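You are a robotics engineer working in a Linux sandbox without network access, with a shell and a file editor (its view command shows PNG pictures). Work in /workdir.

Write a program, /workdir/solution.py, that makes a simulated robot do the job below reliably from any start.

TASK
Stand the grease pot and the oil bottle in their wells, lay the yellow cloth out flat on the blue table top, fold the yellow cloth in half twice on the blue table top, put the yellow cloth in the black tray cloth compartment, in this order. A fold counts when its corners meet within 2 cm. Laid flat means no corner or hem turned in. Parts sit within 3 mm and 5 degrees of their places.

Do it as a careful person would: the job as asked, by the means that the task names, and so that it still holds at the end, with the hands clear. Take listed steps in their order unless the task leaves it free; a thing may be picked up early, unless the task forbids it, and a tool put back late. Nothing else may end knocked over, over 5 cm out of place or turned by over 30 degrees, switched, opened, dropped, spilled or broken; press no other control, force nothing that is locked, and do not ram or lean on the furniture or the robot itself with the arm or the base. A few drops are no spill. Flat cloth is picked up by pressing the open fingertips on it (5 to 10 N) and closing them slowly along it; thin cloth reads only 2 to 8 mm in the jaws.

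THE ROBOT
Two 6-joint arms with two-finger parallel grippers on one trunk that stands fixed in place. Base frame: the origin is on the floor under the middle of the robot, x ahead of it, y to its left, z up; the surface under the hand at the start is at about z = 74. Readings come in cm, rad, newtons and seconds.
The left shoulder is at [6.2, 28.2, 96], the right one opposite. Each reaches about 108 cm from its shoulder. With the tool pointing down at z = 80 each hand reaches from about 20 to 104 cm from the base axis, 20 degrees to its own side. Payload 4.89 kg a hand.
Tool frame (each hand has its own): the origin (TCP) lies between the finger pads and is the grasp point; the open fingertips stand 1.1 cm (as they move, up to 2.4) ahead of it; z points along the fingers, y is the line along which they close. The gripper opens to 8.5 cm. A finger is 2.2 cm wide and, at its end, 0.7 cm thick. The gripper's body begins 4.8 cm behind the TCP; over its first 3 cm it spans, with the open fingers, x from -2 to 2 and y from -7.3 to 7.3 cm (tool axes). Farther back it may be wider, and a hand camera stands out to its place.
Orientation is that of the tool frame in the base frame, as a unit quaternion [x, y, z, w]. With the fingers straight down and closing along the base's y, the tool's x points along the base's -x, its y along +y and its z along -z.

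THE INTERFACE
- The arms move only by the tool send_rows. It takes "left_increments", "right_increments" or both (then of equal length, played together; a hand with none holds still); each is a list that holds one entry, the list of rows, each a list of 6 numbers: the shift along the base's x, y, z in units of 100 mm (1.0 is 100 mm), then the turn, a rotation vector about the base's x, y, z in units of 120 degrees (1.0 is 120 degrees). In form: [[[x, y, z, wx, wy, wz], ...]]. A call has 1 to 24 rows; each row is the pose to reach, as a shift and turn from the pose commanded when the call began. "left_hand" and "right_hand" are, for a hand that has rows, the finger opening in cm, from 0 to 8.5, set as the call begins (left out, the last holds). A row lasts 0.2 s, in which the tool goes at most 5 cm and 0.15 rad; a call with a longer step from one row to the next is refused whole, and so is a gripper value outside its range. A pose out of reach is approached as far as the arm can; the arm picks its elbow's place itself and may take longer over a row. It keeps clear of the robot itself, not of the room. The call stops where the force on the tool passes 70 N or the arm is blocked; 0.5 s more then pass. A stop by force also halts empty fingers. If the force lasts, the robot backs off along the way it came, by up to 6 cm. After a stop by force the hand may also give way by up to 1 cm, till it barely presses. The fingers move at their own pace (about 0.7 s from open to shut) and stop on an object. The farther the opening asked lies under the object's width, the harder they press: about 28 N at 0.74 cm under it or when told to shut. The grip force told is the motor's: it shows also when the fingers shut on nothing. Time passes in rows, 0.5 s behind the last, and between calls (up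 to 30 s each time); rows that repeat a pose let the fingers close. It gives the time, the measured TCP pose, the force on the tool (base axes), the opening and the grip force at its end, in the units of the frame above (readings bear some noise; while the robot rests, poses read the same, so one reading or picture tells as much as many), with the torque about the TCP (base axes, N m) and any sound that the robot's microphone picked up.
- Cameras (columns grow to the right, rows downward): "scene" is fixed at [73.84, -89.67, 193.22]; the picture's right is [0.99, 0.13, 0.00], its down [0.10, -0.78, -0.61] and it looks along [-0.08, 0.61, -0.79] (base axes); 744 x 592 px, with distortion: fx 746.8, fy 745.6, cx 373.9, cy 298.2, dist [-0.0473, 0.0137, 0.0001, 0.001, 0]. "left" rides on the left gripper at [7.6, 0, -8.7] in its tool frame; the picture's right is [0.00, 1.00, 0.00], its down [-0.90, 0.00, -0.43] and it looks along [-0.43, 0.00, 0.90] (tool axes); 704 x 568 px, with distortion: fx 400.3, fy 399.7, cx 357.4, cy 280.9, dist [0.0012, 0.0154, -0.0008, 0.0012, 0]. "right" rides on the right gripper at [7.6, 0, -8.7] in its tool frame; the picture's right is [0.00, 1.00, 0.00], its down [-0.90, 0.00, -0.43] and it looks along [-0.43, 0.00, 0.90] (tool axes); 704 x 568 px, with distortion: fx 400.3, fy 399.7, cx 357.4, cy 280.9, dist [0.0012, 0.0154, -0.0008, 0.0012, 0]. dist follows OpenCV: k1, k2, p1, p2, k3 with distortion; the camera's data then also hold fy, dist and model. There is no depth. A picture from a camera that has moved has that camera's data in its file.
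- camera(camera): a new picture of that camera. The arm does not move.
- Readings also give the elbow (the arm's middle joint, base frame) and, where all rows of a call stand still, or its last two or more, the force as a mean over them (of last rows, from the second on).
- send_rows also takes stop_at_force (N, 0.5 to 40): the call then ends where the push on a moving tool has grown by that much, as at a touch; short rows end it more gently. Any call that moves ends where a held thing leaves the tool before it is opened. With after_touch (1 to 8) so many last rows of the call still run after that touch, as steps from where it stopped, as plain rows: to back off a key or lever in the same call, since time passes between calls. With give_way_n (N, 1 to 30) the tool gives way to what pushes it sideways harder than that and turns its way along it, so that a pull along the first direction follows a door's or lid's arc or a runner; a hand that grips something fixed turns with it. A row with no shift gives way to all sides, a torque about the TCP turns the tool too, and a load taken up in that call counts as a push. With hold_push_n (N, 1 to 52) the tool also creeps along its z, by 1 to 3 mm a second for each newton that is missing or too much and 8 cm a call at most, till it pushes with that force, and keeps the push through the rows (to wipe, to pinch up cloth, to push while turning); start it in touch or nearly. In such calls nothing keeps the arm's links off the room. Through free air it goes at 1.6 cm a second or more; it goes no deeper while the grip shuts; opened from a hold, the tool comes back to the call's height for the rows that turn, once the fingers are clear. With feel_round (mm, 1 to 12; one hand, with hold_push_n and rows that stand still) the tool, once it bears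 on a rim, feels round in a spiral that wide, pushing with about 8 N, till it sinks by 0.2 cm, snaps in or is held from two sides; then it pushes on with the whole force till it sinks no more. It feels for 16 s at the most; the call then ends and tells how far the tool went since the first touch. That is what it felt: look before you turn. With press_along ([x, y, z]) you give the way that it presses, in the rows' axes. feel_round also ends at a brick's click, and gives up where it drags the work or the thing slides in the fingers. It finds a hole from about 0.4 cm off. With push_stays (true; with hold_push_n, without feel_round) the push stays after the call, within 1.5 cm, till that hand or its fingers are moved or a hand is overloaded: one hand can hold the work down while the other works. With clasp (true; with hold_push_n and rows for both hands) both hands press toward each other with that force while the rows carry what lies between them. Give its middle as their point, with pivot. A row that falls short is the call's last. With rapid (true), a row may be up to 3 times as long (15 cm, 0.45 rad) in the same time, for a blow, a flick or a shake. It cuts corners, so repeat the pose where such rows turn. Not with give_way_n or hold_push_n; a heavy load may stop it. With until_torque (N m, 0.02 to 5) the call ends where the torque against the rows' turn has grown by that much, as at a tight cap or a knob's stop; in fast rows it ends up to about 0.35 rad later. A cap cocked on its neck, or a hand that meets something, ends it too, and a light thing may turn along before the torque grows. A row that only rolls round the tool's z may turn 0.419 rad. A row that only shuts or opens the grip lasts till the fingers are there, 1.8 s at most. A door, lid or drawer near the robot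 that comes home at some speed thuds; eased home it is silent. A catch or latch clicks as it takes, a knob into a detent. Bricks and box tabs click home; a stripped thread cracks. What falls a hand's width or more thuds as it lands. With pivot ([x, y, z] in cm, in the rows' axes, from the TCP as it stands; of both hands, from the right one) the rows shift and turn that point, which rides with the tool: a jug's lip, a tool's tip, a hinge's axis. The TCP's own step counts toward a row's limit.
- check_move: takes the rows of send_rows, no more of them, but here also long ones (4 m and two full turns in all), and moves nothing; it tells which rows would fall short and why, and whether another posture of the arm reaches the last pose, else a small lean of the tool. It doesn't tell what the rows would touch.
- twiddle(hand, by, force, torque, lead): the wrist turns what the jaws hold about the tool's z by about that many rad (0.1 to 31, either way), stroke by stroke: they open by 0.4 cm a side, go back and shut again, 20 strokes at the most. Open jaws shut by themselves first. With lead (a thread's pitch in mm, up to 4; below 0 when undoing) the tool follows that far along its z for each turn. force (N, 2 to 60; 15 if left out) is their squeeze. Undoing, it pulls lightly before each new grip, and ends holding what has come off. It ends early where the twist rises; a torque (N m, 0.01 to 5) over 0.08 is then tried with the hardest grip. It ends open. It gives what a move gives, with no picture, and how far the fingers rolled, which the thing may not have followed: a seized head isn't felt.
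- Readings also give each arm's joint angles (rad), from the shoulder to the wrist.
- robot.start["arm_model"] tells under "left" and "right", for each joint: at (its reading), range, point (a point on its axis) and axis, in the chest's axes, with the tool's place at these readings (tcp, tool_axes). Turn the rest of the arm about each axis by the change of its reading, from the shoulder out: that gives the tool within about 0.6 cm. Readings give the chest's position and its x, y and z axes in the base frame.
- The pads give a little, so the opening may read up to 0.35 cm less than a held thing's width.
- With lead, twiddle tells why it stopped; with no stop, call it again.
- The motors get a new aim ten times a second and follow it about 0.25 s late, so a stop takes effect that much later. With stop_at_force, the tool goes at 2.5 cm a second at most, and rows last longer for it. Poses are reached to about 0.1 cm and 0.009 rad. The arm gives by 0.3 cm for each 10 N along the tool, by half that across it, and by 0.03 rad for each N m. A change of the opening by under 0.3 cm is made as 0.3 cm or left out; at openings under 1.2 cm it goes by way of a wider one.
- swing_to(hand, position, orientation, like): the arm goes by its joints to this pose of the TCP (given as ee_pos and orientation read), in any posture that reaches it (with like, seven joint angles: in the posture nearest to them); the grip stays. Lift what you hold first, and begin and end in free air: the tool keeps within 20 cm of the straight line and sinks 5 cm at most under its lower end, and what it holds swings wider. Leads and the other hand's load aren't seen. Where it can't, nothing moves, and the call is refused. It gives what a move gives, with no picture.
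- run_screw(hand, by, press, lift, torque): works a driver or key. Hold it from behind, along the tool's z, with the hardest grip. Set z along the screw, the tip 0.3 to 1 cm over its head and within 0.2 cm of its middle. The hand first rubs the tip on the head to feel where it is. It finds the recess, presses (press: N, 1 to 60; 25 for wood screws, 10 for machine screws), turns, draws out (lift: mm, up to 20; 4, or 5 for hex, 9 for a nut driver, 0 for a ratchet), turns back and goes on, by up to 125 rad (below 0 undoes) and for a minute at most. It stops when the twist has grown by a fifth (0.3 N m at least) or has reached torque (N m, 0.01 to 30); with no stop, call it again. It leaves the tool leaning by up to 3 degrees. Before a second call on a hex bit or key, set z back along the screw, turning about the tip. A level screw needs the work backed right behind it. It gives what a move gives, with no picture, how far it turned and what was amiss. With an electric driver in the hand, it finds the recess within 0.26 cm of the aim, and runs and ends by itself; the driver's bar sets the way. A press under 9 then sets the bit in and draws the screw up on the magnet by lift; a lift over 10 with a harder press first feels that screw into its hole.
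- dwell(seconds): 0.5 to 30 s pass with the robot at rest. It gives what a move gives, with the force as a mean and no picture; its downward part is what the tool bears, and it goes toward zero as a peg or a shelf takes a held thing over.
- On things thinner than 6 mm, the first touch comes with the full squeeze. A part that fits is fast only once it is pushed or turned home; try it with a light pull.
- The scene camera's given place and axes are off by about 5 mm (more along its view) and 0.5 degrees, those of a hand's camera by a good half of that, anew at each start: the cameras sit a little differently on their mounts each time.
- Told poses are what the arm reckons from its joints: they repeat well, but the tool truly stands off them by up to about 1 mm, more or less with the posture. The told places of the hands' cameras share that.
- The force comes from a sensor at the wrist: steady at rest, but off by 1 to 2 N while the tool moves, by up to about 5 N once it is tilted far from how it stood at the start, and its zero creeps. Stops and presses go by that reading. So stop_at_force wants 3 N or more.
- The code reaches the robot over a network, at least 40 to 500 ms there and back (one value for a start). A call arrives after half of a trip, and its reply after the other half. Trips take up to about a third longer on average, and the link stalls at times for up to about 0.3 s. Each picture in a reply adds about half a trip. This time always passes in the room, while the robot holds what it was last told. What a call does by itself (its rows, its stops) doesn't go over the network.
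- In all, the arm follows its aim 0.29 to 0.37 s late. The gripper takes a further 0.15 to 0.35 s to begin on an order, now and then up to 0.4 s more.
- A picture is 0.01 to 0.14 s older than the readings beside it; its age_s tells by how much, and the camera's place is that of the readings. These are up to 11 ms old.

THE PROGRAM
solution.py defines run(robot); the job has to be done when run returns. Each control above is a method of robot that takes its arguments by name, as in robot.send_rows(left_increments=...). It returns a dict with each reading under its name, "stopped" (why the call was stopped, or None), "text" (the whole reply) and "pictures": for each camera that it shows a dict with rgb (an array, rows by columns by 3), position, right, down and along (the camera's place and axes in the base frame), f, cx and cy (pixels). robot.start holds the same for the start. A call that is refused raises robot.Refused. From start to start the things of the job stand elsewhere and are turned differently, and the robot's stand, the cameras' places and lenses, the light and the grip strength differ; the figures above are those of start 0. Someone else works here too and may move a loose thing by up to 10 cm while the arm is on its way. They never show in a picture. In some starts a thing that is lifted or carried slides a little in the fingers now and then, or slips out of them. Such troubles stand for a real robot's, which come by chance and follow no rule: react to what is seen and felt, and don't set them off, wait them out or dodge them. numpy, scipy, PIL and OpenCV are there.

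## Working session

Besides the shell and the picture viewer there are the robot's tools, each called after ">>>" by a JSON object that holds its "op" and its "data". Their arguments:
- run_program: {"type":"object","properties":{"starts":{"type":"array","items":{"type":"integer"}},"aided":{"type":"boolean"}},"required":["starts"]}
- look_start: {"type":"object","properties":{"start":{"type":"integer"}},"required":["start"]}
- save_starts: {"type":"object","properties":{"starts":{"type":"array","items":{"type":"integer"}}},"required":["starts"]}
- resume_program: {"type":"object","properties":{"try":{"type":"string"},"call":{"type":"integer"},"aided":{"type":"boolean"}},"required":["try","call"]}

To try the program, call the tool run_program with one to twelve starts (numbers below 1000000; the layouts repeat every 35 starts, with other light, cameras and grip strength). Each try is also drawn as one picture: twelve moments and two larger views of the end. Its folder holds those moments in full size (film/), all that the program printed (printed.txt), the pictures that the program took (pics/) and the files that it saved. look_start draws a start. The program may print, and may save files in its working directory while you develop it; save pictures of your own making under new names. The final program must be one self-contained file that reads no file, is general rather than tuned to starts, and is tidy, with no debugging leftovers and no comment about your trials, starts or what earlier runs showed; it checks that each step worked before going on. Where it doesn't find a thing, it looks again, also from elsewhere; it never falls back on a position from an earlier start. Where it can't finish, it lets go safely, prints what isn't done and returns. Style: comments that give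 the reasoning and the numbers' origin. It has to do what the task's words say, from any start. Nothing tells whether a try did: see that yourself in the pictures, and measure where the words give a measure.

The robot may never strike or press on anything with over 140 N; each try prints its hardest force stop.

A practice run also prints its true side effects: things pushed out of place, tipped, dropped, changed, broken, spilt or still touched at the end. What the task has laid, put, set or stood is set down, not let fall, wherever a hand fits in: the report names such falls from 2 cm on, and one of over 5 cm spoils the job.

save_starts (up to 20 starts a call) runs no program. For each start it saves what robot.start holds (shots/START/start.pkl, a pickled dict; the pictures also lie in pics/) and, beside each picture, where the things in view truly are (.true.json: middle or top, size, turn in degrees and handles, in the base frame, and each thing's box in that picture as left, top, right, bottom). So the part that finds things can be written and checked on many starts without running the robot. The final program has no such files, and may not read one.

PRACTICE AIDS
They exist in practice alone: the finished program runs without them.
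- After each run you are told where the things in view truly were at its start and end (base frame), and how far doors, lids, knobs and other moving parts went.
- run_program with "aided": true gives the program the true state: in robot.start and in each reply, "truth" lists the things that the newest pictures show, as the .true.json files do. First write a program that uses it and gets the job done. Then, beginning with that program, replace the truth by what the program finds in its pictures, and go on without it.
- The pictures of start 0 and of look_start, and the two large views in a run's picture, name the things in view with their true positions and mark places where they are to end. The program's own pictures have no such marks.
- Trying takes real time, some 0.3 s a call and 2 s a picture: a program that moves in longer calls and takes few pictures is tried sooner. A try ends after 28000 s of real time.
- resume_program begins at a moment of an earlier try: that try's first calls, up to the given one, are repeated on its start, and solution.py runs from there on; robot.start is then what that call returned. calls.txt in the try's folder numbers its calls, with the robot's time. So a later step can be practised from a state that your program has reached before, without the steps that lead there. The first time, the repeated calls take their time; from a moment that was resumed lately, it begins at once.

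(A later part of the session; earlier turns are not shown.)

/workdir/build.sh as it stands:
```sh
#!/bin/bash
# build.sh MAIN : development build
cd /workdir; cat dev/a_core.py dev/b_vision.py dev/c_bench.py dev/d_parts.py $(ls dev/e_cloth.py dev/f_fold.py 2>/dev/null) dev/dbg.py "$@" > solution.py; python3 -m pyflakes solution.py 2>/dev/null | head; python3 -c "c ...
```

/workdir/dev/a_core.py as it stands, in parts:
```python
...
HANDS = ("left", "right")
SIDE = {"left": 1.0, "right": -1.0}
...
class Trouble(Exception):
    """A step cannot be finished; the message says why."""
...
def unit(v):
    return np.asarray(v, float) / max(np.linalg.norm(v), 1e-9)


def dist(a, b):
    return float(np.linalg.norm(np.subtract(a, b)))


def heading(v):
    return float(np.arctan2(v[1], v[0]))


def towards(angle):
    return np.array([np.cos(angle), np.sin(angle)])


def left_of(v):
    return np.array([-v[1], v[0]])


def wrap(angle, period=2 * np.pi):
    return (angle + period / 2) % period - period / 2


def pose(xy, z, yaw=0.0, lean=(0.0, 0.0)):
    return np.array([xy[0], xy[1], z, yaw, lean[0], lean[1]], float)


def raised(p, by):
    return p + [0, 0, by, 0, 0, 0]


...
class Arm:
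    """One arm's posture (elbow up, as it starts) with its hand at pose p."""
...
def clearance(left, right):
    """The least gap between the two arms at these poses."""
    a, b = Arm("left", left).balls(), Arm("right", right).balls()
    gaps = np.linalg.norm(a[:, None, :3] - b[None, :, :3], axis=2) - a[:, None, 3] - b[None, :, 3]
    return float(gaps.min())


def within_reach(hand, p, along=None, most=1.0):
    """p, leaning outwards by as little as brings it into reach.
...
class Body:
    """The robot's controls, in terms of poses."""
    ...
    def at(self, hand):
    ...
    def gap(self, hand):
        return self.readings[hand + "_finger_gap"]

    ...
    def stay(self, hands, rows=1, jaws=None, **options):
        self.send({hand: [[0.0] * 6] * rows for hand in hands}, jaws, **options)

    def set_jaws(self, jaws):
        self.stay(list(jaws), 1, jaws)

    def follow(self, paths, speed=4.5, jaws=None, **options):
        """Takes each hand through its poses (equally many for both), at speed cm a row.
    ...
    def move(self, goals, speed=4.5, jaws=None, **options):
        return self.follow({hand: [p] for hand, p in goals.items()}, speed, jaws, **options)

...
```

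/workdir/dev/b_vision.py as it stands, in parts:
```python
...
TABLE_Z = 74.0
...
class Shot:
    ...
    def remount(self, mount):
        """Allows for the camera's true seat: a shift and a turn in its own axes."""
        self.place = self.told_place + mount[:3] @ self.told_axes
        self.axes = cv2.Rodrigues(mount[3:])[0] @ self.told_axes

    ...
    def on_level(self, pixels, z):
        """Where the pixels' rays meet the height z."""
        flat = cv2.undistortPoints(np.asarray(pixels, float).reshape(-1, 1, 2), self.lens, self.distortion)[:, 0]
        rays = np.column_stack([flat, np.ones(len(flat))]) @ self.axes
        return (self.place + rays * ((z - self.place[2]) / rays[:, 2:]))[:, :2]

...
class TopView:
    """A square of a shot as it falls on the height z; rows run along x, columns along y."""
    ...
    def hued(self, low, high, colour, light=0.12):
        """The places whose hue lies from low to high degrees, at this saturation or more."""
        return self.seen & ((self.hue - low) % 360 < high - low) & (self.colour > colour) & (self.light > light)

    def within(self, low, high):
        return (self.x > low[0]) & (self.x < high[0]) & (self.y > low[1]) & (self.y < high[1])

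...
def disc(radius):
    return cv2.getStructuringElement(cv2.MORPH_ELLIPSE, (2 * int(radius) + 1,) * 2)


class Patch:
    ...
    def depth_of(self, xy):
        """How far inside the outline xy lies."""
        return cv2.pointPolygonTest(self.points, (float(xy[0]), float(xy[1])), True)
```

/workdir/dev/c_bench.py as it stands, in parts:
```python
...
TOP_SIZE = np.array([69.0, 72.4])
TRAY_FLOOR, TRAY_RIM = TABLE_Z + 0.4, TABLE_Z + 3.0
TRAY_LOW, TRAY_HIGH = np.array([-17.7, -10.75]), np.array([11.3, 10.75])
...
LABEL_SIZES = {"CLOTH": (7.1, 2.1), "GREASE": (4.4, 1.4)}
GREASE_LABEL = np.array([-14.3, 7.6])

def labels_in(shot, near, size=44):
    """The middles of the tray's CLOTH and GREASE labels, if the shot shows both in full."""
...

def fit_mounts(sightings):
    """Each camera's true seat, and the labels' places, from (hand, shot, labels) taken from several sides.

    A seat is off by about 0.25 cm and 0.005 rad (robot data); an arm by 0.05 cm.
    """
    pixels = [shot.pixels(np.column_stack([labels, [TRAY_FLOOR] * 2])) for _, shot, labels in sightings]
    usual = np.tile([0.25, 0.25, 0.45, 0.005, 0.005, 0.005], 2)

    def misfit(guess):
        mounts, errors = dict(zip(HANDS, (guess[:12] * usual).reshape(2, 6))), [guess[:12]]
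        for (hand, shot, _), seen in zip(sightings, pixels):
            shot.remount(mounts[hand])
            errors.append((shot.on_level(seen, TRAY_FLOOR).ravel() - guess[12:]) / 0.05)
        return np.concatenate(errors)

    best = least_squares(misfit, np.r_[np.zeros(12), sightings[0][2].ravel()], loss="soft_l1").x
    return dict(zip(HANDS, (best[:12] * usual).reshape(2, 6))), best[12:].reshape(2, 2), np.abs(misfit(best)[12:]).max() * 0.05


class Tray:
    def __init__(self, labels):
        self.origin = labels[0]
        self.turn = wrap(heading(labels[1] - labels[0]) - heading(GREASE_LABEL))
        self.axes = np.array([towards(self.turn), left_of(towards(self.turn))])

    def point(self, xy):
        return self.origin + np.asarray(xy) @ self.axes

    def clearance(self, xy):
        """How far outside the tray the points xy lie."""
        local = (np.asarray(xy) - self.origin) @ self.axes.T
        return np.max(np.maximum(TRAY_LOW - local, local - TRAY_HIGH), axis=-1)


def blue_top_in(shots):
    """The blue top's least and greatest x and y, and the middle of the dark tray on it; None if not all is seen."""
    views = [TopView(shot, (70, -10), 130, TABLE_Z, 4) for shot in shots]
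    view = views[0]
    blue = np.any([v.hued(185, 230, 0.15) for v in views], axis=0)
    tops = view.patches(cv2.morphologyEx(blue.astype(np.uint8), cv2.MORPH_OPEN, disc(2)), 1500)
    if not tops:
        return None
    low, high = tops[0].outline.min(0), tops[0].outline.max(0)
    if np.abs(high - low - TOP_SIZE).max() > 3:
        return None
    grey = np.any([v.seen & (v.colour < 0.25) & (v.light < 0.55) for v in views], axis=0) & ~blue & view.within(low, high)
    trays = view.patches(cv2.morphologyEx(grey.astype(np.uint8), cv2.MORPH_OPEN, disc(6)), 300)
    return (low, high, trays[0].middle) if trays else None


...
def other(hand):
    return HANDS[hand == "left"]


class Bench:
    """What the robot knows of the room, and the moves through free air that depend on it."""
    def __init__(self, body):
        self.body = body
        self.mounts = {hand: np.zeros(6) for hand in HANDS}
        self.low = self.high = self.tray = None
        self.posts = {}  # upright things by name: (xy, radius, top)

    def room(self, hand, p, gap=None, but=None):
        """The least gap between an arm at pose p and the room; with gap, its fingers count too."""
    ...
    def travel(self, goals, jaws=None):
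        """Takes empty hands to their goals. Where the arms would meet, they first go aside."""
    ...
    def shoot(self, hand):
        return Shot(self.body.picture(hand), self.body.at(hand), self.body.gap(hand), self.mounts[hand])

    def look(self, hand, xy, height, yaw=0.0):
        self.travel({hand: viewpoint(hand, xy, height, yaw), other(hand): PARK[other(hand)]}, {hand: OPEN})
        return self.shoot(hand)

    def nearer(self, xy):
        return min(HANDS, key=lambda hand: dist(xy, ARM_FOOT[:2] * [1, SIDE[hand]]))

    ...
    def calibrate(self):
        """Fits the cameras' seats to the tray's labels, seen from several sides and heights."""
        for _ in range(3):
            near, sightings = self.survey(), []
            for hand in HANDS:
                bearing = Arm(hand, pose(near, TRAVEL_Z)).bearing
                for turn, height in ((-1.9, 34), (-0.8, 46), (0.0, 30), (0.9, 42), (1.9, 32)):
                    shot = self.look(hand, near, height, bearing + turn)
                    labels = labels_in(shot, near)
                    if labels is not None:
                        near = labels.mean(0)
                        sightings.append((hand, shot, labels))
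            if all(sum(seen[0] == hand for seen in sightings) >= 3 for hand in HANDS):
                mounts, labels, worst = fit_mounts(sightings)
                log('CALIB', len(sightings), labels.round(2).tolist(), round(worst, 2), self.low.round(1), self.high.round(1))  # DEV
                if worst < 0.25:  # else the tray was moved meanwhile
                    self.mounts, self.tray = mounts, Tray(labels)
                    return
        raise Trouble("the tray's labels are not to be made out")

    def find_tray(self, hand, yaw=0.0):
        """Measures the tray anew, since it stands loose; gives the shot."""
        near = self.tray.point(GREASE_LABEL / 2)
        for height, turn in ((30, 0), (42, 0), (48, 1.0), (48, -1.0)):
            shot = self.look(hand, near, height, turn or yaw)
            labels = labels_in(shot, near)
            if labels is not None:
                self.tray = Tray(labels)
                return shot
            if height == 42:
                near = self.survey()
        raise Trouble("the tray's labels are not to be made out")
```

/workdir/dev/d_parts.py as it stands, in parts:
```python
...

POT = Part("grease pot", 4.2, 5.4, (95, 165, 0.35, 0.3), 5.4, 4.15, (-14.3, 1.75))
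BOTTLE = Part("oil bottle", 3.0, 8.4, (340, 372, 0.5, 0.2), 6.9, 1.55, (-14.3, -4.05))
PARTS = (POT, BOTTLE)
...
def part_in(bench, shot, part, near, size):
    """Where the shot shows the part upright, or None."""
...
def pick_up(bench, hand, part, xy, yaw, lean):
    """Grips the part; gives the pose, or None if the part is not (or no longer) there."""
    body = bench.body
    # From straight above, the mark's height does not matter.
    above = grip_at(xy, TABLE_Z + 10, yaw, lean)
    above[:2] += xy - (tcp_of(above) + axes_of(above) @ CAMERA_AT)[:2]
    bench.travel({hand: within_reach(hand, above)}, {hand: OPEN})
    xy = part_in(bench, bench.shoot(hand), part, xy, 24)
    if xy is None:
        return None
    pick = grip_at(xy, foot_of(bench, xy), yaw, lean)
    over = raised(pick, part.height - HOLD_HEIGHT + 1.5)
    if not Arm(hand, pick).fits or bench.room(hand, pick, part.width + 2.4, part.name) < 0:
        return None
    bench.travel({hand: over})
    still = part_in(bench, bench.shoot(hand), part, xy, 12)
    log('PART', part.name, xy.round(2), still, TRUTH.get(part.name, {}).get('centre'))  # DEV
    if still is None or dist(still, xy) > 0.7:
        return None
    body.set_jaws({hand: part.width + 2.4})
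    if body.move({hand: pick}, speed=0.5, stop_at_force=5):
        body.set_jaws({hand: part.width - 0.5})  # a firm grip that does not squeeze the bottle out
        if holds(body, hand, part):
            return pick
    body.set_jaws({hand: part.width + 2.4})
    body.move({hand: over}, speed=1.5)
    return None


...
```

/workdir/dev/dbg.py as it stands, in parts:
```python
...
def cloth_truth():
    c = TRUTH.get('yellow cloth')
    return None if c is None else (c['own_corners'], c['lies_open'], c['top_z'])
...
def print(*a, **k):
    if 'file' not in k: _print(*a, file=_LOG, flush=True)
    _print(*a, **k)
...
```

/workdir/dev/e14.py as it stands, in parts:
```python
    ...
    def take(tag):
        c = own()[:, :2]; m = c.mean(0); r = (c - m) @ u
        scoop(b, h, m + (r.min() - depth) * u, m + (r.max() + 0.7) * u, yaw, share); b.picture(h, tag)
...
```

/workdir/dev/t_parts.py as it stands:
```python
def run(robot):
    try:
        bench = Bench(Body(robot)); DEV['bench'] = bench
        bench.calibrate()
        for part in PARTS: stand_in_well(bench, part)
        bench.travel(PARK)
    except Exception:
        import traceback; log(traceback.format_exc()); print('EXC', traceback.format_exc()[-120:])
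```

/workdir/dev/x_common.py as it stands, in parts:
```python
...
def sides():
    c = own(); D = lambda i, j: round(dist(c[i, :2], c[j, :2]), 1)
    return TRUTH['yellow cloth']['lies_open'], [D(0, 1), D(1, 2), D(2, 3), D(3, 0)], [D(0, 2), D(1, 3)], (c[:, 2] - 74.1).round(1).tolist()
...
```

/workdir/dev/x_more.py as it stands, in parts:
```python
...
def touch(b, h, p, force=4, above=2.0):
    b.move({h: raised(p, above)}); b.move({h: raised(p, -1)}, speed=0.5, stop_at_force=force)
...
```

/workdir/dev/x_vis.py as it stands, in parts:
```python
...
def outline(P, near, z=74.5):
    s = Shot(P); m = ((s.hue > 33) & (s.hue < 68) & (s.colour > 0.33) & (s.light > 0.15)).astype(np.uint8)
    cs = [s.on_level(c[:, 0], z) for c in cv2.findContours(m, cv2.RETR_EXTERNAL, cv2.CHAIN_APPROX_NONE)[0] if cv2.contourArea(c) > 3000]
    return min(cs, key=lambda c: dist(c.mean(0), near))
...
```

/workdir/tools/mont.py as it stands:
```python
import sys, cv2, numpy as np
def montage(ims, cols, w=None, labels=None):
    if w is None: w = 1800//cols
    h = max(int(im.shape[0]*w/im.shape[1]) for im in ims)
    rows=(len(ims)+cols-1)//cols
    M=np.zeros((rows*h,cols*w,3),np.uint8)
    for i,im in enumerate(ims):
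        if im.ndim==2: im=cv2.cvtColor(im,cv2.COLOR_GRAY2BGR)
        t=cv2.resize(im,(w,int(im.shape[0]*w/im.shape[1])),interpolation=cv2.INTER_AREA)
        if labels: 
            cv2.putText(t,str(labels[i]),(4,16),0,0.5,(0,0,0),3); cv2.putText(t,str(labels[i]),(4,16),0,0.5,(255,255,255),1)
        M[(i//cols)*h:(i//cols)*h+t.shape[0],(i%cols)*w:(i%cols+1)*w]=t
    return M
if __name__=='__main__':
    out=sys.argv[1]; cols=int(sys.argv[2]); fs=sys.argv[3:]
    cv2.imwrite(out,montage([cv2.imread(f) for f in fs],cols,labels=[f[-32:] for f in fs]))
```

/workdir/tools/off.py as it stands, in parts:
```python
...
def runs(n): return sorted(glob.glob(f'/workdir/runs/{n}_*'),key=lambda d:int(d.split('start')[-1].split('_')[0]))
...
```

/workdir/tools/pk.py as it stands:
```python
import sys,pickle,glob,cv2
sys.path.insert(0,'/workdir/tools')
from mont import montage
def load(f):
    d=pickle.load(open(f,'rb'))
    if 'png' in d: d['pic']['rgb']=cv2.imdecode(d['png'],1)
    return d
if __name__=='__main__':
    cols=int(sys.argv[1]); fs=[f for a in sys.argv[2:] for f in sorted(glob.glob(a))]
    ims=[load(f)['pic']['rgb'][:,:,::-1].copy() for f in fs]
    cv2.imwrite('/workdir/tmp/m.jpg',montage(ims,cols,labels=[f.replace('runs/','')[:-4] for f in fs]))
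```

```bash
cd /workdir && python3 - <<'EOF'
s=open('dev/c_bench.py').read()
a=s.index('def fit_mounts'); b=s.index('class Tray:')
s=s[:a]+s[b:]
s=s.replace("GREASE_LABEL = np.array([-14.3, 7.6])","GREASE_LABEL = np.array([-14.35, 7.62])")
s=s.replace('''    def __init__(self, labels):
        self.origin = labels[0]
        self.turn = wrap(heading(labels[1] - labels[0]) - heading(GREASE_LABEL))
        self.axes = np.array([towards(self.turn), left_of(towards(self.turn))])
''','''    def __init__(self, origin, turn):
        self.origin, self.turn = origin, turn
        self.axes = np.array([towards(turn), left_of(towards(turn))])

    @classmethod
    def from_labels(cls, labels):
        """The GREASE label, next to the wells, gives the place; both give the turn."""
        turn = wrap(heading(labels[1] - labels[0]) - heading(GREASE_LABEL))
        return cls(labels[1] - cls(np.zeros(2), turn).point(GREASE_LABEL), turn)
''')
s=s.replace('''def blue_top_in''','''def fit_mounts(sightings):
    """Each camera's true seat, the tray, and the worst misfit, from (hand, shot, labels) taken from several sides.

    A seat is off by about 0.25 cm and 0.005 rad (robot data); an arm by 0.05 cm.
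    """
    pixels = [shot.pixels(np.column_stack([labels, [TRAY_FLOOR] * 2])) for _, shot, labels in sightings]
    usual = np.tile([0.25, 0.25, 0.45, 0.005, 0.005, 0.005], 2)

    def unpack(guess):
        return dict(zip(HANDS, (guess[:12] * usual).reshape(2, 6))), Tray(guess[12:14], guess[14])

    def misfit(guess):
        (mounts, tray), errors = unpack(guess), [guess[:12]]
        for (hand, shot, _), seen in zip(sightings, pixels):
            shot.remount(mounts[hand])
            errors.append((shot.on_level(seen, TRAY_FLOOR) - tray.point([(0, 0), GREASE_LABEL])).ravel() / 0.05)
        return np.concatenate(errors)

    first = Tray.from_labels(sightings[0][2])
    best = least_squares(misfit, np.r_[np.zeros(12), first.origin, first.turn], loss="soft_l1").x
    return *unpack(best), np.abs(misfit(best)[12:]).max() * 0.05


def blue_top_in''')
s=s.replace("mounts, labels, worst = fit_mounts(sightings)","mounts, tray, worst = fit_mounts(sightings)")
s=s.replace("labels.round(2).tolist(), round(worst","tray.origin.round(2), round(tray.turn, 3), round(worst")
s=s.replace("self.mounts, self.tray = mounts, Tray(labels)","self.mounts, self.tray = mounts, tray")
s=s.replace("self.tray = Tray(labels)","self.tray = Tray.from_labels(labels)")
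open('dev/c_bench.py','w').write(s)
s=open('dev/d_parts.py').read()
s=s.replace('(95, 165, 0.35, 0.3), 5.4, 4.15, (-14.3, 1.75))','(95, 165, 0.17, 0.15), 5.0, 4.25, (-14.35, 1.78))')
s=s.replace('(340, 372, 0.5, 0.2), 6.9, 1.55, (-14.3, -4.05))','(340, 374, 0.45, 0.12), 6.85, 1.5, (-14.35, -4.02))')
a=s.index('    # From straight above'); b=s.index('    if xy is None:\n        return None\n    pick =')
s=s[:a]+'    xy = part_in(bench, bench.look(hand, xy, 24, yaw), part, xy, 24)\n'+s[b:]
s=s.replace('''    bench.travel({hand: over})
    still''','''    bench.travel({hand: over})
    body.set_jaws({hand: part.width + 2.4})
    still''')
s=s.replace('''    body.set_jaws({hand: part.width + 2.4})
    if body.move({hand: pick}''','''    if body.move({hand: pick}''')
open('dev/d_parts.py','w').write(s)
EOF
./build.sh dev/t_parts.py
cat > /tmp/t4.py <<'EOF'
exec(open('/workdir/tools/off.py').read())
for d in runs('025'):
    S=[]
    T=None
    for f in sorted(glob.glob(d+'/p*_calibrate.pkl')):
        s=shot(f); 
        if 'black tray' in s.truth: T=np.array(s.truth['black tray']['centre'][:2])
        if T is None: continue
        l=labels_in(s,T)
        if l is not None: S.append((s.hand,s,l))
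    m,t,w=fit_mounts(S)
    err={}
    for f in sorted(glob.glob(d+'/p*find_tray*.pkl')):
        s=shot(f); s.remount(m[s.hand]); l=labels_in(s,T)
        if l is not None: err.setdefault(s.hand[0],(Tray.from_labels(l).point(POT.well)-T-[3.25,0]-POT.well).round(2))
    print(d[-3:],len(S),t.origin-T-[3.25,0],round(t.turn,4),round(w,2),err)
EOF
python3 /tmp/t4.py
```

```text
t37 10 [-0.04  0.04] 0.0002 0.12 {'r': array([ 0.1 , -0.09])}
t39 10 [-0.08  0.09] -0.0021 0.09 {'r': array([-0.04,  0.1 ])}
t40 10 [0.01 0.07] -0.0008 0.1 {'l': array([0.09, 0.13])}
t41 10 [-0.04 -0.07] -0.0049 0.14 {'l': array([-0.12, -0.06])}
t42 10 [-0.13  0.  ] -0.0033 0.09 {'l': array([-0.14,  0.07])}
t49 10 [ 0.04 -0.1 ] -0.0023 0.1 {'l': array([ 0.04, -0.12])}
t59 10 [0.06 0.09] 0.0 0.13 {'l': array([0.06, 0.19])}
t60 10 [-0.05  0.07] 0.0011 0.13 {'r': array([-0.12, -0.03])}
t61 10 [-0.09 -0.04] -0.0037 0.16 {'r': array([-0.04,  0.01]), 'l': array([-0.14, -0.03])}
t64 10 [-0.03  0.07] 0.0059 0.12 {'r': array([-0.12, -0.03])}
t66 10 [-0.06 -0.04] -0.0052 0.14 {'r': array([0.02, 0.01]), 'l': array([-0.18, -0.03])}
t68 10 [ 0.04 -0.  ] 0.0026 0.11 {'l': array([ 0.14, -0.09])}
```

```bash
cd /workdir && ls runs/007_start12 | head -60 | tr '\n' ' '; echo; grep -v '^   ' runs/007_start12/log.txt | cut -c1-150 | head -30; grep -l "def main" dev/e[1-5].py; sed -n 1,200p dev/e4.py | head -60
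```

```text
calls.txt film film.png log.txt p002_right_heap0.pkl p004_right_heap1.pkl p006_right_heap2.pkl p008_right_heap3.pkl p010_left_hover.pkl p011_right_hover.pkl p019_scene_taut.pkl p025_right_laid0_0.pkl p027_right_laid0_1.pkl p029_right_laid0_2.pkl p031_right_laid0_3.pkl pics printed.txt solution.py 
0 #8 0.26 {'01': 9.8, '02': 17.8, '03': 15.7, '12': 9.7, '13': 13.2, '23': 21.7}
  pair 3 0
  pinch 0 [(0.0, 18.0, np.float64(5.7)), (0.37, 3.2, np.float64(6.9))] 23.7
  TAUT 44.0 15.4 [0.0, 0.22]
1 #31 0.47 {'01': 5.5, '02': 12.0, '03': 24.3, '12': 8.2, '13': 24.7, '23': 19.3}
  pair 2 3
def run(robot):
    b = Body(robot); _remember(robot.start)
    tab = table(); W = tab[1] - 12; x_end = max(tab[0] - 34.5 + 10, 44)
    m = np.array(TRUTH['yellow cloth']['centre'][:2])
    look(b, 'right', m, 'heap')
    last = None
    for it in range(4):
        c = own(); m = np.array(TRUTH['yellow cloth']['centre'][:2])
        print(it, f'#{_N[0]}', TRUTH['yellow cloth']['lies_open'], corner_gaps())
        if TRUTH['yellow cloth']['lies_open'] > 0.97: break
        pairs = sorted((-dist(c[i, :2], c[(i + 1) % 4, :2]) + abs(c[i, 2] + c[(i + 1) % 4, 2] - 148.2), i, (i + 1) % 4) for i in range(4) if {i, (i + 1) % 4} != last)
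        _, i, j = pairs[0]
        if it == 0:
            i, j = 3, (2 if c[2, 1] < tab[1] + 8.5 and dist(c[2], c[3]) > 20 else 0)
        last = {i, j}
        if dist(c[i], c[j]) > 27:
            e = unit(c[j, :2] - c[i, :2]); n = left_of(e) * np.sign(left_of(e) @ (m - c[i, :2]))
            P = [c[i, :2] + 1.5 * e + 1.2 * n, c[j, :2] - 1.5 * e + 1.2 * n]; C = [n, n]
        else:
            C = [unit(m - c[k, :2]) for k in (i, j)]; P = [c[k, :2] + 1.8 * u for k, u in zip((i, j), C)]
            if dist(*P) < 16: P[1] = P[1] + unit(P[1] - P[0]) * 3 + C[1]
        print('  pair', i, j)
        spread(b, P, C, m, W, x_end, mode=(START() + it) % 3)
        look(b, 'right', (x_end + 15, W), f'laid{it}_')
    print(f'#{_N[0]}', TRUTH['yellow cloth']['lies_open'], corner_gaps())
```

```bash
cd /workdir && cat > dev/e_cloth.py <<'EOF'


# ---------------------------------------------------------------------------
# Laying the cloth out. It is taken by two corners, hung up taut, and drawn
# down onto the table towards the robot. Where a grip was no true corner, the
# cloth still opens further and shows more corners for the next round.
# ---------------------------------------------------------------------------

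CLOTH_SIDE = 31.3  # as it lies, from top views
CLOTH_Z = TABLE_Z + 0.15
YELLOW = (33, 68, 0.33, 0.15)
EMPTY = 0.09  # shut jaws read under this; one layer reads 0.12 or more


def cloth_in(bench, shot, near, size=70, z=CLOTH_Z):
    """The cloth's outline in the shot, or None. The bounds keep the cork top and the bottle out."""
    view = TopView(shot, near, size, z, 10)
    mask = view.hued(*YELLOW) & view.within(bench.low - 4, bench.high - [0, 1.5])
    patches = view.patches(cv2.morphologyEx(mask.astype(np.uint8), cv2.MORPH_OPEN, disc(1)), 60, join=0.4)
    return patches[0] if patches else None


def find_cloth(bench, near, height=44, z=CLOTH_Z):
    """The cloth's whole outline, seen from nearly straight above."""
    middle = (bench.low + bench.high) / 2
    elsewhere = [middle + offset for offset in ((0, -10), (-12, 15), (15, 10), (0, -25))]
    for attempt in range(7):
        shot = bench.look(bench.nearer(near), near, height)
        cloth = cloth_in(bench, shot, near, 90 if attempt else 70, z)
        if cloth is not None and cloth.whole and dist(cloth.middle, near) < 8:
            return cloth
        if cloth is None:
            near, height = elsewhere[attempt % len(elsewhere)], 58
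        else:
            near, height = cloth.box.mean(0), height if cloth.whole else min(height + 7, 62)
    raise Trouble("the cloth is not to be seen in full")


def lies_as_seen(bench, hand, cloth, xy):
    """Whether the hand's camera shows the cloth round xy where the outline has it."""
    view = TopView(bench.shoot(hand), xy, 30, CLOTH_Z, 4)
    expected = np.zeros(view.seen.shape, np.uint8)
    cv2.fillPoly(expected, [np.round((cloth.outline - view.origin) * view.scale)[:, ::-1].astype(np.int32)], 1)
    deep = cv2.erode(expected, disc(0.9 * view.scale)) > 0
    return np.sum(deep & view.hued(185, 230, 0.1)) < 4 * view.scale**2


def evenly(outline, step=0.1):
    """The outline, anticlockwise, in equal steps."""
    ring = outline if cv2.contourArea(outline.astype(np.float32), True) > 0 else outline[::-1]
    ring = np.mean([np.roll(ring, k, axis=0) for k in (-1, 0, 1)], axis=0)
    ring = np.vstack([ring, ring[:1]])
    along = np.r_[0, np.cumsum(np.linalg.norm(np.diff(ring, axis=0), axis=1))]
    marks = np.arange(0, along[-1], step)
    return np.column_stack([np.interp(marks, along, column) for column in ring.T])


def line_through(points):
    """A point on the best line, its direction (from the first point to the last), and the scatter."""
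    middle = points.mean(0)
    _, spreads, axes = np.linalg.svd(points - middle, full_matrices=False)
    return middle, axes[0] * np.sign(axes[0] @ (points[-1] - points[0])), spreads[1] / np.sqrt(len(points))


def crossing(a, b):
    """Where two lines from line_through meet."""
    return a[0] + a[1] * ((b[0] - a[0]) @ left_of(b[1])) / (a[1] @ left_of(b[1]))


class Corner(NamedTuple):
    tip: np.ndarray
    inwards: np.ndarray
    doubt: float  # about 1 for a true corner lying flat, 5 or more for a fold


def corners_of(cloth):
    """The outline's pointed places. A true corner has straight hems at right angles and a sharp tip."""
    ring = evenly(cloth.outline)
    back, ahead = (np.roll(ring, k, axis=0) - ring for k in (20, -20))
    angles = (np.arctan2(back[:, 1], back[:, 0]) - np.arctan2(ahead[:, 1], ahead[:, 0])) % (2 * np.pi)
    corners = []
    for k in np.flatnonzero(angles < 2.45):
        if angles[k] > np.take(angles, range(k - 18, k + 19), mode="wrap").min():
            continue
        hems = [line_through(np.take(ring, k + way * np.arange(5, 36), axis=0, mode="wrap")) for way in (-1, 1)]
        angle = np.arccos(np.clip(hems[0][1] @ hems[1][1], -1, 1))
        blunt = dist(crossing(*hems), ring[k]) if 0.3 < angle < 2.7 else 1.5
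        doubt = np.linalg.norm([(angle - np.pi / 2) / 0.14, blunt / 0.22, hems[0][2] / 0.06, hems[1][2] / 0.06])
        corners.append(Corner(ring[k], unit(unit(back[k]) + unit(ahead[k])), float(doubt)))
    return sorted(corners, key=lambda corner: corner.doubt)


def quadrangle(patch):
    """The corners of the four straight sides that fit the outline, and how far it falls short of each corner and side."""
    ring, sides, dents = evenly(patch.outline), [], []
    box = patch.box if cv2.contourArea(patch.box.astype(np.float32), True) > 0 else patch.box[::-1]
    marks = [np.argmin(np.linalg.norm(ring - corner, axis=1)) for corner in box]
    for a, b in zip(marks, np.roll(marks, -1)):
        points = np.take(ring, np.arange(a, a + max((b - a) % len(ring), 10)), axis=0, mode="wrap")
        sides.append(line_through(points[len(points) // 12:-len(points) // 12]))
        dents.append(np.abs((points - sides[-1][0]) @ left_of(sides[-1][1]))[len(points) // 12:-len(points) // 12].max())
    corners = np.array([crossing(sides[k - 1], sides[k]) for k in range(4)])
    return corners, np.array([max(-patch.depth_of(corner), 0) for corner in corners]), np.array(dents)


def lies_flat(cloth):
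    if cloth.area < 0.93 * CLOTH_SIDE**2:
        return False
    corners, missing, dents = quadrangle(cloth)
    sides = np.linalg.norm(corners - np.roll(corners, 1, axis=0), axis=1)
    log('QUAD', round(cloth.area), sides.round(1), missing.round(1), dents.round(1), corners.round(1).tolist())  # DEV
    return missing.max() < 1.1 and dents.max() < 0.8 and sides.min() > CLOTH_SIDE - 1.5


def closing_along(direction, prefer):
    """The yaw nearest to prefer at which the jaws close along direction."""
    return prefer + wrap(heading(direction) - np.pi / 2 - prefer, np.pi)


def tips_short(gap):
    """How far open fingertips stand behind shut ones; the fingers swing on 5.7 cm links."""
    return 5.7 - np.sqrt(5.7**2 - max(gap / 2 - 0.5, 0)**2)


def on_table(hand, xy, yaw):
    """A pinching pose; to reach far it leans only so that both fingertips still touch."""
    p = within_reach(hand, pose(xy, TABLE_Z, yaw), towards(yaw), most=0.5)
    lean = np.linalg.norm(p[4:])
    return p + [*(-1.1 * np.cos(lean) * unit(p[4:]) * (lean > 0) * 0.5), 1.1 * np.sin(lean), 0, 0, 0]


def press_on(body, grips, gap, push):
    """Sets the open fingertips down and presses with push newtons."""
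    lows = {hand: raised(p, -tips_short(gap)) for hand, p in grips.items()}
    body.move({hand: raised(p, 1.5) for hand, p in lows.items()}, speed=3)
    body.move({hand: raised(p, -1) for hand, p in lows.items()}, speed=0.5, stop_at_force=4)
    body.stay(list(grips), 2, hold_push_n=push)


def hover(bench, cloth, grips, gap):
    """Takes the hands over their grips; tells whether the cloth still lies there."""
    bench.travel({hand: raised(p, 10) for hand, p in grips.items()}, dict.fromkeys(grips, gap))
    return all(lies_as_seen(bench, hand, cloth, p[:2]) for hand, p in grips.items())


def pinch(body, grips, gap):
    """Pinches a ridge out of the cloth with each hand; if one comes up empty, all let go."""
    press_on(body, grips, gap, 6)
    body.set_jaws(dict.fromkeys(grips, 0))
    log('PINCH', [body.gap(hand) for hand in grips])  # DEV
    if all(body.gap(hand) > EMPTY for hand in grips):
        return True
    body.set_jaws(dict.fromkeys(grips, gap))
    return False


def passable(bench, ways, margin=1.0):
    """Whether the hands' poses are all in reach and clear of the room and of each other."""
    return (all(Arm(hand, p).fits and bench.room(hand, p) > margin for hand, way in ways.items() for p in way)
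            and (len(ways) == 1 or min(map(clearance, ways["left"], ways["right"])) > margin))


class Lay:
    """The way by which two grips hang the cloth up and lay it down, with the hands abreast."""

    HEIGHT = 36  # the hanging cloth is just off the table
    DRAW = 38    # a little more than the cloth's length, so that its far hem is dragged straight

    def __init__(self, bench, cloth, corners, half_turns):
        self.near = max(bench.low[0] + 4, 44)  # nearer in, the two wrists crowd each other
        self.far = min(self.near + self.DRAW, bench.high[0] - 8)
        self.tray_side = bench.tray.point([TRAY_LOW, (TRAY_HIGH[0], TRAY_LOW[1])])[:, 1].min()
        across = unit(corners[0].tip - corners[1].tip)
        inwards = left_of(across) * np.sign(left_of(across) @ (cloth.middle - corners[0].tip))
        self.turn = wrap(np.pi / 2 - heading(across))
        self.grips, self.yaws = {}, {}
        for hand, corner, turns in zip(HANDS, corners, half_turns):
            yaw = closing_along(corner.inwards, turns * np.pi)
            self.grips[hand] = on_table(hand, corner.tip + (1.2 if corner.doubt < 4 else 1.7) * corner.inwards, yaw)
            # In the air the pinched ridges are turned to lie along the line between the hands.
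            self.yaws[hand] = yaw + wrap(heading(inwards) - heading(corner.inwards)) + self.turn
        self.width = dist(*(p[:2] for p in self.grips.values()))
        self.cost = abs(self.turn) + sum(
            0.3 * abs(p[3] - Arm(hand, p).bearing) + 0.5 * abs(self.yaws[hand] + SIDE[hand] * np.pi / 2)
            + 3 * np.linalg.norm(p[4:]) for hand, p in self.grips.items())

    def middle_y(self, width):
        """The fold that follows needs some room between the cloth and the tray."""
        return self.tray_side - max(22.75, width / 2 + 5)

    def abreast(self, width, stations):
        """Both hands' poses at these (x, height), so far apart."""
        return {hand: [within_reach(hand, pose((x, self.middle_y(width) + SIDE[hand] * width / 2), TABLE_Z + z, self.yaws[hand]))
                       for x, z in stations] for hand in HANDS}

    def up(self):
        start = np.mean([p[:2] for p in self.grips.values()], axis=0)
        end, ways = np.array([self.far - 8, self.middle_y(self.width)]), {hand: [] for hand in HANDS}
        for share in np.linspace(0, 1, 9)[1:]:
            turned = np.clip((share - 0.25) / 0.75, 0, 1)
            across = towards(np.pi / 2 - self.turn * (1 - turned)) * (self.width / 2 - min(1, 4 * share))
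            for hand, grip in self.grips.items():
                ways[hand].append(within_reach(hand, pose(
                    start + turned * (end - start) + SIDE[hand] * across, TABLE_Z + self.HEIGHT * min(1, 1.6 * share),
                    grip[3] + turned * (self.yaws[hand] - grip[3]))))
        return ways

    def down(self, width):
        return self.abreast(width, [(self.far, 33), (self.far - 5, 27), ((self.far + self.near) / 2, 15.5),
                                    (self.near + 6, 4), (self.near, 0.6)])

    def possible(self, bench):
        return (all(bench.room(hand, p, 3) > 0.1 and Arm(hand, p).fits for hand, p in self.grips.items())
                and clearance(*self.grips.values()) > 1 and passable(bench, self.down(29)) and passable(bench, self.up()))


def plan_lay(bench, cloth, tried):
    """The lay by the likeliest pair of neighbouring corners that the hands can take. tried holds pairs of places."""
    pairs = []
    for a, b in itertools.combinations(corners_of(cloth)[:9], 2):
        span = dist(a.tip, b.tip)
        again = sum(all(min(dist(corner.tip, xy) for xy in places) < 3.5 for corner in (a, b)) for places in tried)
        if span > 12:
            doubt = np.log(max(a.doubt, 1.5) * max(b.doubt, 1.5))
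            pairs.append((doubt - min(span, 31) / 20 + 2 * (span > CLOTH_SIDE + 1.5) + 1.2 * again, a, b))
    for cost, a, b in sorted(pairs, key=lambda pair: pair[0]):
        lays = [Lay(bench, cloth, order, turns) for order in ((a, b), (b, a))
                for turns in itertools.product((-1, 0, 1), repeat=2)]
        for lay in sorted(lays, key=lambda lay: lay.cost):
            if lay.possible(bench):
                log('PAIR', round(cost, 2), [(c.tip.round(1).tolist(), round(c.doubt, 1), nearest_own(c.tip)) for c in (a, b)], round(lay.turn, 1))  # DEV
                return lay
    return None


def spread(body, lay):
    """Hangs the pinched cloth up, draws it taut and lays it down; gives the places where it was let go."""
    body.follow(lay.up(), speed=3)
    body.follow(lay.abreast(44, [(lay.far - 8, lay.HEIGHT)]), speed=0.5, stop_at_force=4)
    width = dist(*(body.at(hand)[:2] for hand in HANDS)) - 0.8  # slack, so that the hem is not stretched
    log('TAUT', round(width + 0.8, 1), [body.gap(hand) for hand in HANDS])  # DEV
    down = lay.down(width)
    body.move({hand: way[0] for hand, way in down.items()}, speed=2)
    body.follow({hand: way[1:] for hand, way in down.items()}, speed=2.5)
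    ends = {hand: body.at(hand) for hand in HANDS}
    body.set_jaws(dict.fromkeys(HANDS, 3))
    body.move({hand: raised(p, 6) for hand, p in ends.items()})
    # The pinched ridges stay standing unless they are patted down.
    body.move({hand: raised(p, 2.4) for hand, p in ends.items()}, jaws=dict.fromkeys(HANDS, 0))
    body.move({hand: raised(p, -1.1) for hand, p in ends.items()}, speed=0.5, stop_at_force=4)
    body.move({hand: raised(p, 6) for hand, p in ends.items()})
    return [p[:2] for p in ends.values()]


def lay_flat(bench, near):
    """Lays the cloth out; gives its outline."""
    tried = []
    for _ in range(12):
        cloth = find_cloth(bench, near)
        log('CLOTH', round(cloth.area), cloth_truth(), [(round(c.doubt, 1), nearest_own(c.tip)) for c in corners_of(cloth)])  # DEV
        near = cloth.middle
        if lies_flat(cloth):
            return cloth
        lay = plan_lay(bench, cloth, tried)
        if lay is None:
            raise Trouble("no two corners of the cloth can be reached")
        if not hover(bench, cloth, lay.grips, 3):
            continue
        if pinch(bench.body, lay.grips, 3):
            tried = [spread(bench.body, lay)]
            near = np.mean(tried[0], axis=0) + [14, 0]
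        else:
            tried.append([p[:2] for p in lay.grips.values()])
    raise Trouble("the cloth does not come to lie flat")
EOF
cat >> dev/dbg.py <<'EOF'
def nearest_own(xy):
    c = cloth_truth()
    if c is None: return None
    d = [dist(p[:2], xy) for p in c[0]]; k = int(np.argmin(d))
    return f'{k}:{d[k]:.1f}'
EOF
cat > dev/t_flat.py <<'EOF'
def stage(f, *a):
    try: return f(*a)
    except Exception:
        import traceback; log(traceback.format_exc()); print('EXC', traceback.format_exc()[-90:])
def run(robot):
    bench = Bench(Body(robot)); DEV['bench'] = bench
    bench.calibrate()
    for part in PARTS: stage(stand_in_well, bench, part)
    log('PARTS DONE')
    stage(lay_flat, bench, (bench.low + bench.high) / 2 + [-5, -3])
EOF
./build.sh dev/t_flat.py
cat > /tmp/t5.py <<'EOF'
exec(open('/workdir/tools/off.py').read())
import time
log=print
M=pickle.load(open('/workdir/tmp/mounts.pkl','rb'))
for d in runs('024'):
    mounts,labels=M[d]
    s=shot(sorted(glob.glob(d+'/p*heap0.pkl'))[0],mounts['right']); t=s.truth['yellow cloth']
    def nearest_own(xy):
        D=[dist(p[:2],xy) for p in t['own_corners']]; k=int(np.argmin(D)); return f'{k}:{D[k]:.1f}'
    b=Bench(None); b.tray=Tray.from_labels(labels); tab=b.tray.origin+[12.75,-23.5]; b.low,b.high=tab-TOP_SIZE/2,tab+TOP_SIZE/2
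    for p in PARTS: b.posts[p.name]=(b.tray.point(p.well),p.width/2,74.4+p.height)
    c=cloth_in(b,s,t['centre'][:2]); t0=time.time()
    print(d[-7:],tab.round(0),c.whole,round(c.area),[(round(k.doubt,1),nearest_own(k.tip)) for k in corners_of(c)])
    lay=plan_lay(b,c,[]); print('   ',lay and {h:p.round(1).tolist() for h,p in lay.grips.items()},lay and np.round(list(lay.yaws.values()),1),round(time.time()-t0,1))
EOF
python3 /tmp/t5.py
```

```text
_start0 [65. -1.] True 292 [(1.3, '3:0.3'), (2.0, '2:0.3'), (2.6, '0:2.0'), (3.4, '0:4.0')]
    None None 0.1
_start1 [ 55. -11.] True 215 [(3.8, '3:0.6'), (4.7, '0:0.7'), (4.8, '2:0.3'), (7.3, '0:6.5'), (7.4, '3:2.2'), (8.3, '2:5.3'), (13.0, '0:3.4')]
    None None 0.3
_start6 [60.  4.] True 243 [(1.2, '3:0.2'), (3.5, '0:3.3'), (5.8, '3:6.6'), (10.0, '2:0.1')]
PAIR 1.59 [([47.2, -11.3], 1.2, '3:0.2'), ([57.5, 8.7], 10.0, '2:0.1')] 0.5
    {'left': [55.9, 8.1, 74.0, -1.2, 0.0, 0.0], 'right': [47.6, -10.2, 74.0, 2.8, 0.0, 0.0]} [1.6 1.6] 0.0
_start7 [80. -6.] True 251 [(0.9, '3:0.2'), (2.8, '0:3.2'), (3.3, '0:2.7'), (5.7, '3:6.3'), (8.4, '2:2.9'), (8.6, '2:6.8'), (10.9, '2:0.7'), (12.2, '2:6.4')]
PAIR 1.57 [([69.6, -22.8], 0.9, '3:0.2'), ([72.5, -3.1], 8.6, '2:6.8')] 0.1
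    {'left': [73.1, -4.7, 74.0, -2.8, 0.0, 0.0], 'right': [69.9, -21.6, 74.0, 2.9, 0.0, 0.0]} [-1.6  1.6] 0.2
start12 [70. -6.] True 248 [(2.0, '3:0.9'), (3.1, '2:0.2'), (3.3, '0:3.6'), (3.7, '2:11.1'), (5.0, '1:6.6'), (7.7, '2:2.8'), (11.7, '3:6.7')]
PAIR 1.32 [([61.5, -17.1], 2.0, '3:0.9'), ([74.1, -2.4], 5.0, '1:6.6')] 0.7
    {'left': [73.0, -3.7, 74.0, -0.7, 0.0, 0.0], 'right': [61.7, -15.9, 74.0, -0.2, 0.0, 0.0]} [-1.6  1.6] 0.2
start13 [ 75. -11.] True 232 [(3.4, '3:0.2'), (3.6, '0:3.4'), (3.9, '0:2.9'), (5.5, '2:7.1'), (8.8, '2:4.3')]
PAIR 1.76 [([66.1, -28.6], 3.4, '3:0.2'), ([80.0, -19.2], 3.9, '0:2.9')] 1.0
    {'left': [78.8, -18.7, 74.3, -1.5, 0.0, -0.3], 'right': [66.2, -27.4, 74.0, -0.1, 0.0, 0.0]} [-1.6  1.6] 0.0
start24 [ 75. -31.] True 241 [(0.9, '3:0.2'), (3.4, '0:3.8'), (4.4, '0:1.9'), (5.4, '2:7.1'), (12.1, '2:4.9'), (13.6, '2:2.1')]
PAIR 1.08 [([58.4, -46.8], 0.9, '3:0.2'), ([60.7, -26.8], 5.4, '2:7.1')] 0.1
    {'left': [61.3, -28.4, 74.0, -2.8, 0.0, 0.0], 'right': [58.6, -45.6, 74.0, -0.2, 0.0, 0.0]} [-1.6 -1.6] 0.1
start25 [ 55. -31.] True 263 [(1.1, '3:0.3'), (3.7, '3:10.9'), (3.9, '0:2.8'), (9.1, '2:0.3')]
    None None 0.2
start33 [80.  4.] True 263 [(1.1, '3:0.1'), (1.4, '2:0.2'), (3.1, '0:3.3')]
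PAIR 0.58 [([64.4, 12.3], 1.4, '2:0.2'), ([77.4, -1.5], 3.1, '0:3.3')] -0.8
    {'left': [64.2, 11.1, 74.0, -0.1, 0.0, 0.0], 'right': [76.5, -0.7, 74.0, 0.9, 0.0, 0.0]} [-1.6  1.6] 0.1
```

```bash
cd /workdir && cat > /tmp/t6.py <<'EOF'
exec(open('/workdir/tools/off.py').read())
log=print
M=pickle.load(open('/workdir/tmp/mounts.pkl','rb'))
for d in runs('024'):
    if not any(d.endswith('start%d'%k) for k in (0,1,12,25,33)): continue
    mounts,labels=M[d]
    s=shot(sorted(glob.glob(d+'/p*heap0.pkl'))[0],mounts['right']); t=s.truth['yellow cloth']
    b=Bench(None); b.tray=Tray.from_labels(labels); tab=b.tray.origin+[12.75,-23.5]; b.low,b.high=tab-TOP_SIZE/2,tab+TOP_SIZE/2
    c=cloth_in(b,s,t['centre'][:2]); C=corners_of(c)
    A,B=[min(C,key=lambda k:dist(k.tip,t['own_corners'][j][:2])) for j in (2,3)]
    print(d[-7:],A.tip,B.tip,b.tray.clearance(A.tip))
    lays=sorted([Lay(b,c,(A,B),tt) for tt in itertools.product((-1,0,1),repeat=2)],key=lambda l:l.cost)
    for l in lays[:4]:
        def w(ways): return [all(Arm(h,p).fits for h in HANDS for p in ways[h]), round(min(b.room(h,p) for h in HANDS for p in ways[h]),1), round(min(map(clearance,ways['left'],ways['right'])),1)]
        print('   ',[round(p[3],1) for p in l.grips.values()],np.round(list(l.yaws.values()),1),[round(b.room(h,p,3),1) for h,p in l.grips.items()],round(clearance(*l.grips.values()),1),w(l.up()),w(l.down(29)))
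EOF
python3 /tmp/t6.py
```

```text
_start0 [52.68 11.69] [ 59.3  -11.77] -0.2793276205484627
    [np.float64(-3.1), np.float64(3.4)] [-1.6  1.6] [-1.2, 6.2] 7.6 [False, 10.4, 5.6] [True, 6.8, 19.0]
    [np.float64(-3.1), np.float64(0.3)] [-1.6 -1.6] [-1.2, 6.2] 7.6 [True, 10.4, 5.4] [True, 6.8, 14.1]
    [np.float64(0.0), np.float64(3.4)] [1.6 1.6] [-1.2, 6.2] 7.6 [False, 10.4, 5.4] [True, 6.8, 14.1]
    [np.float64(0.0), np.float64(0.3)] [ 1.6 -1.6] [-1.2, 6.2] 7.6 [True, 10.4, -0.5] [True, 6.8, 8.2]
_start1 [ 51.19 -11.29] [ 35.54 -27.88] 12.663361246200253
    [np.float64(-4.0), np.float64(2.7)] [-1.6  1.6] [6.2, 6.2] 5.8 [False, 8.7, 3.5] [True, 0.7, 18.5]
    [np.float64(-0.9), np.float64(2.7)] [1.6 1.6] [6.2, 6.2] 5.8 [True, 8.7, 3.5] [True, 0.7, 14.1]
    [np.float64(-4.0), np.float64(-0.4)] [-1.6 -1.6] [6.2, 6.2] 5.8 [False, 8.7, 3.5] [True, 0.7, 14.1]
    [np.float64(-0.9), np.float64(-0.4)] [ 1.6 -1.6] [6.2, 6.2] 5.8 [True, 8.7, -0.8] [True, 0.7, 8.2]
start12 [66.7   4.67] [ 61.5  -17.07] 1.7655864564802055
    [np.float64(-3.4), np.float64(2.9)] [-1.6  1.6] [-0.0, 6.2] 5.4 [False, 10.4, 3.4] [True, 6.8, 19.0]
    [np.float64(-0.2), np.float64(2.9)] [1.6 1.6] [-0.0, 6.2] 5.4 [True, 10.4, 3.4] [True, 6.8, 14.1]
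    [np.float64(-3.4), np.float64(-0.2)] [-1.6 -1.6] [-0.0, 6.2] 5.4 [False, 10.4, 3.4] [True, 6.8, 14.1]
    [np.float64(-0.2), np.float64(-0.2)] [ 1.6 -1.6] [-0.0, 6.2] 5.4 [True, 10.4, -1.7] [True, 6.8, 8.2]
start25 [ 42.38 -21.49] [ 45.38 -44.27] 2.95592489742668
    [np.float64(-3.6), np.float64(3.4)] [-1.6  1.6] [1.2, 6.2] 6.9 [False, 8.7, 4.1] [True, 0.7, 13.3]
    [np.float64(-3.6), np.float64(0.3)] [-1.6 -1.6] [1.2, 6.2] 6.9 [True, 8.7, 4.1] [True, 0.7, 13.3]
    [np.float64(-0.4), np.float64(3.4)] [1.6 1.6] [1.2, 6.2] 6.9 [False, 8.7, 4.1] [True, 0.7, 13.3]
    [np.float64(-0.4), np.float64(0.3)] [ 1.6 -1.6] [1.2, 6.2] 6.9 [True, 8.7, 4.1] [True, 0.7, 8.2]
start33 [64.38 12.3 ] [ 66.75 -10.37] 4.115853495818106
    [np.float64(-3.3), np.float64(3.4)] [-1.6  1.6] [1.6, 6.2] 6.1 [False, 10.4, 3.9] [True, 6.8, 19.0]
    [np.float64(-3.3), np.float64(0.2)] [-1.6 -1.6] [1.6, 6.2] 6.1 [False, 10.4, 3.9] [True, 6.8, 14.1]
    [np.float64(-0.1), np.float64(3.4)] [1.6 1.6] [1.6, 6.2] 6.1 [False, 10.4, 3.9] [True, 6.8, 14.1]
    [np.float64(-0.1), np.float64(0.2)] [ 1.6 -1.6] [1.6, 6.2] 6.1 [True, 10.4, -1.4] [True, 6.8, 8.2]
```

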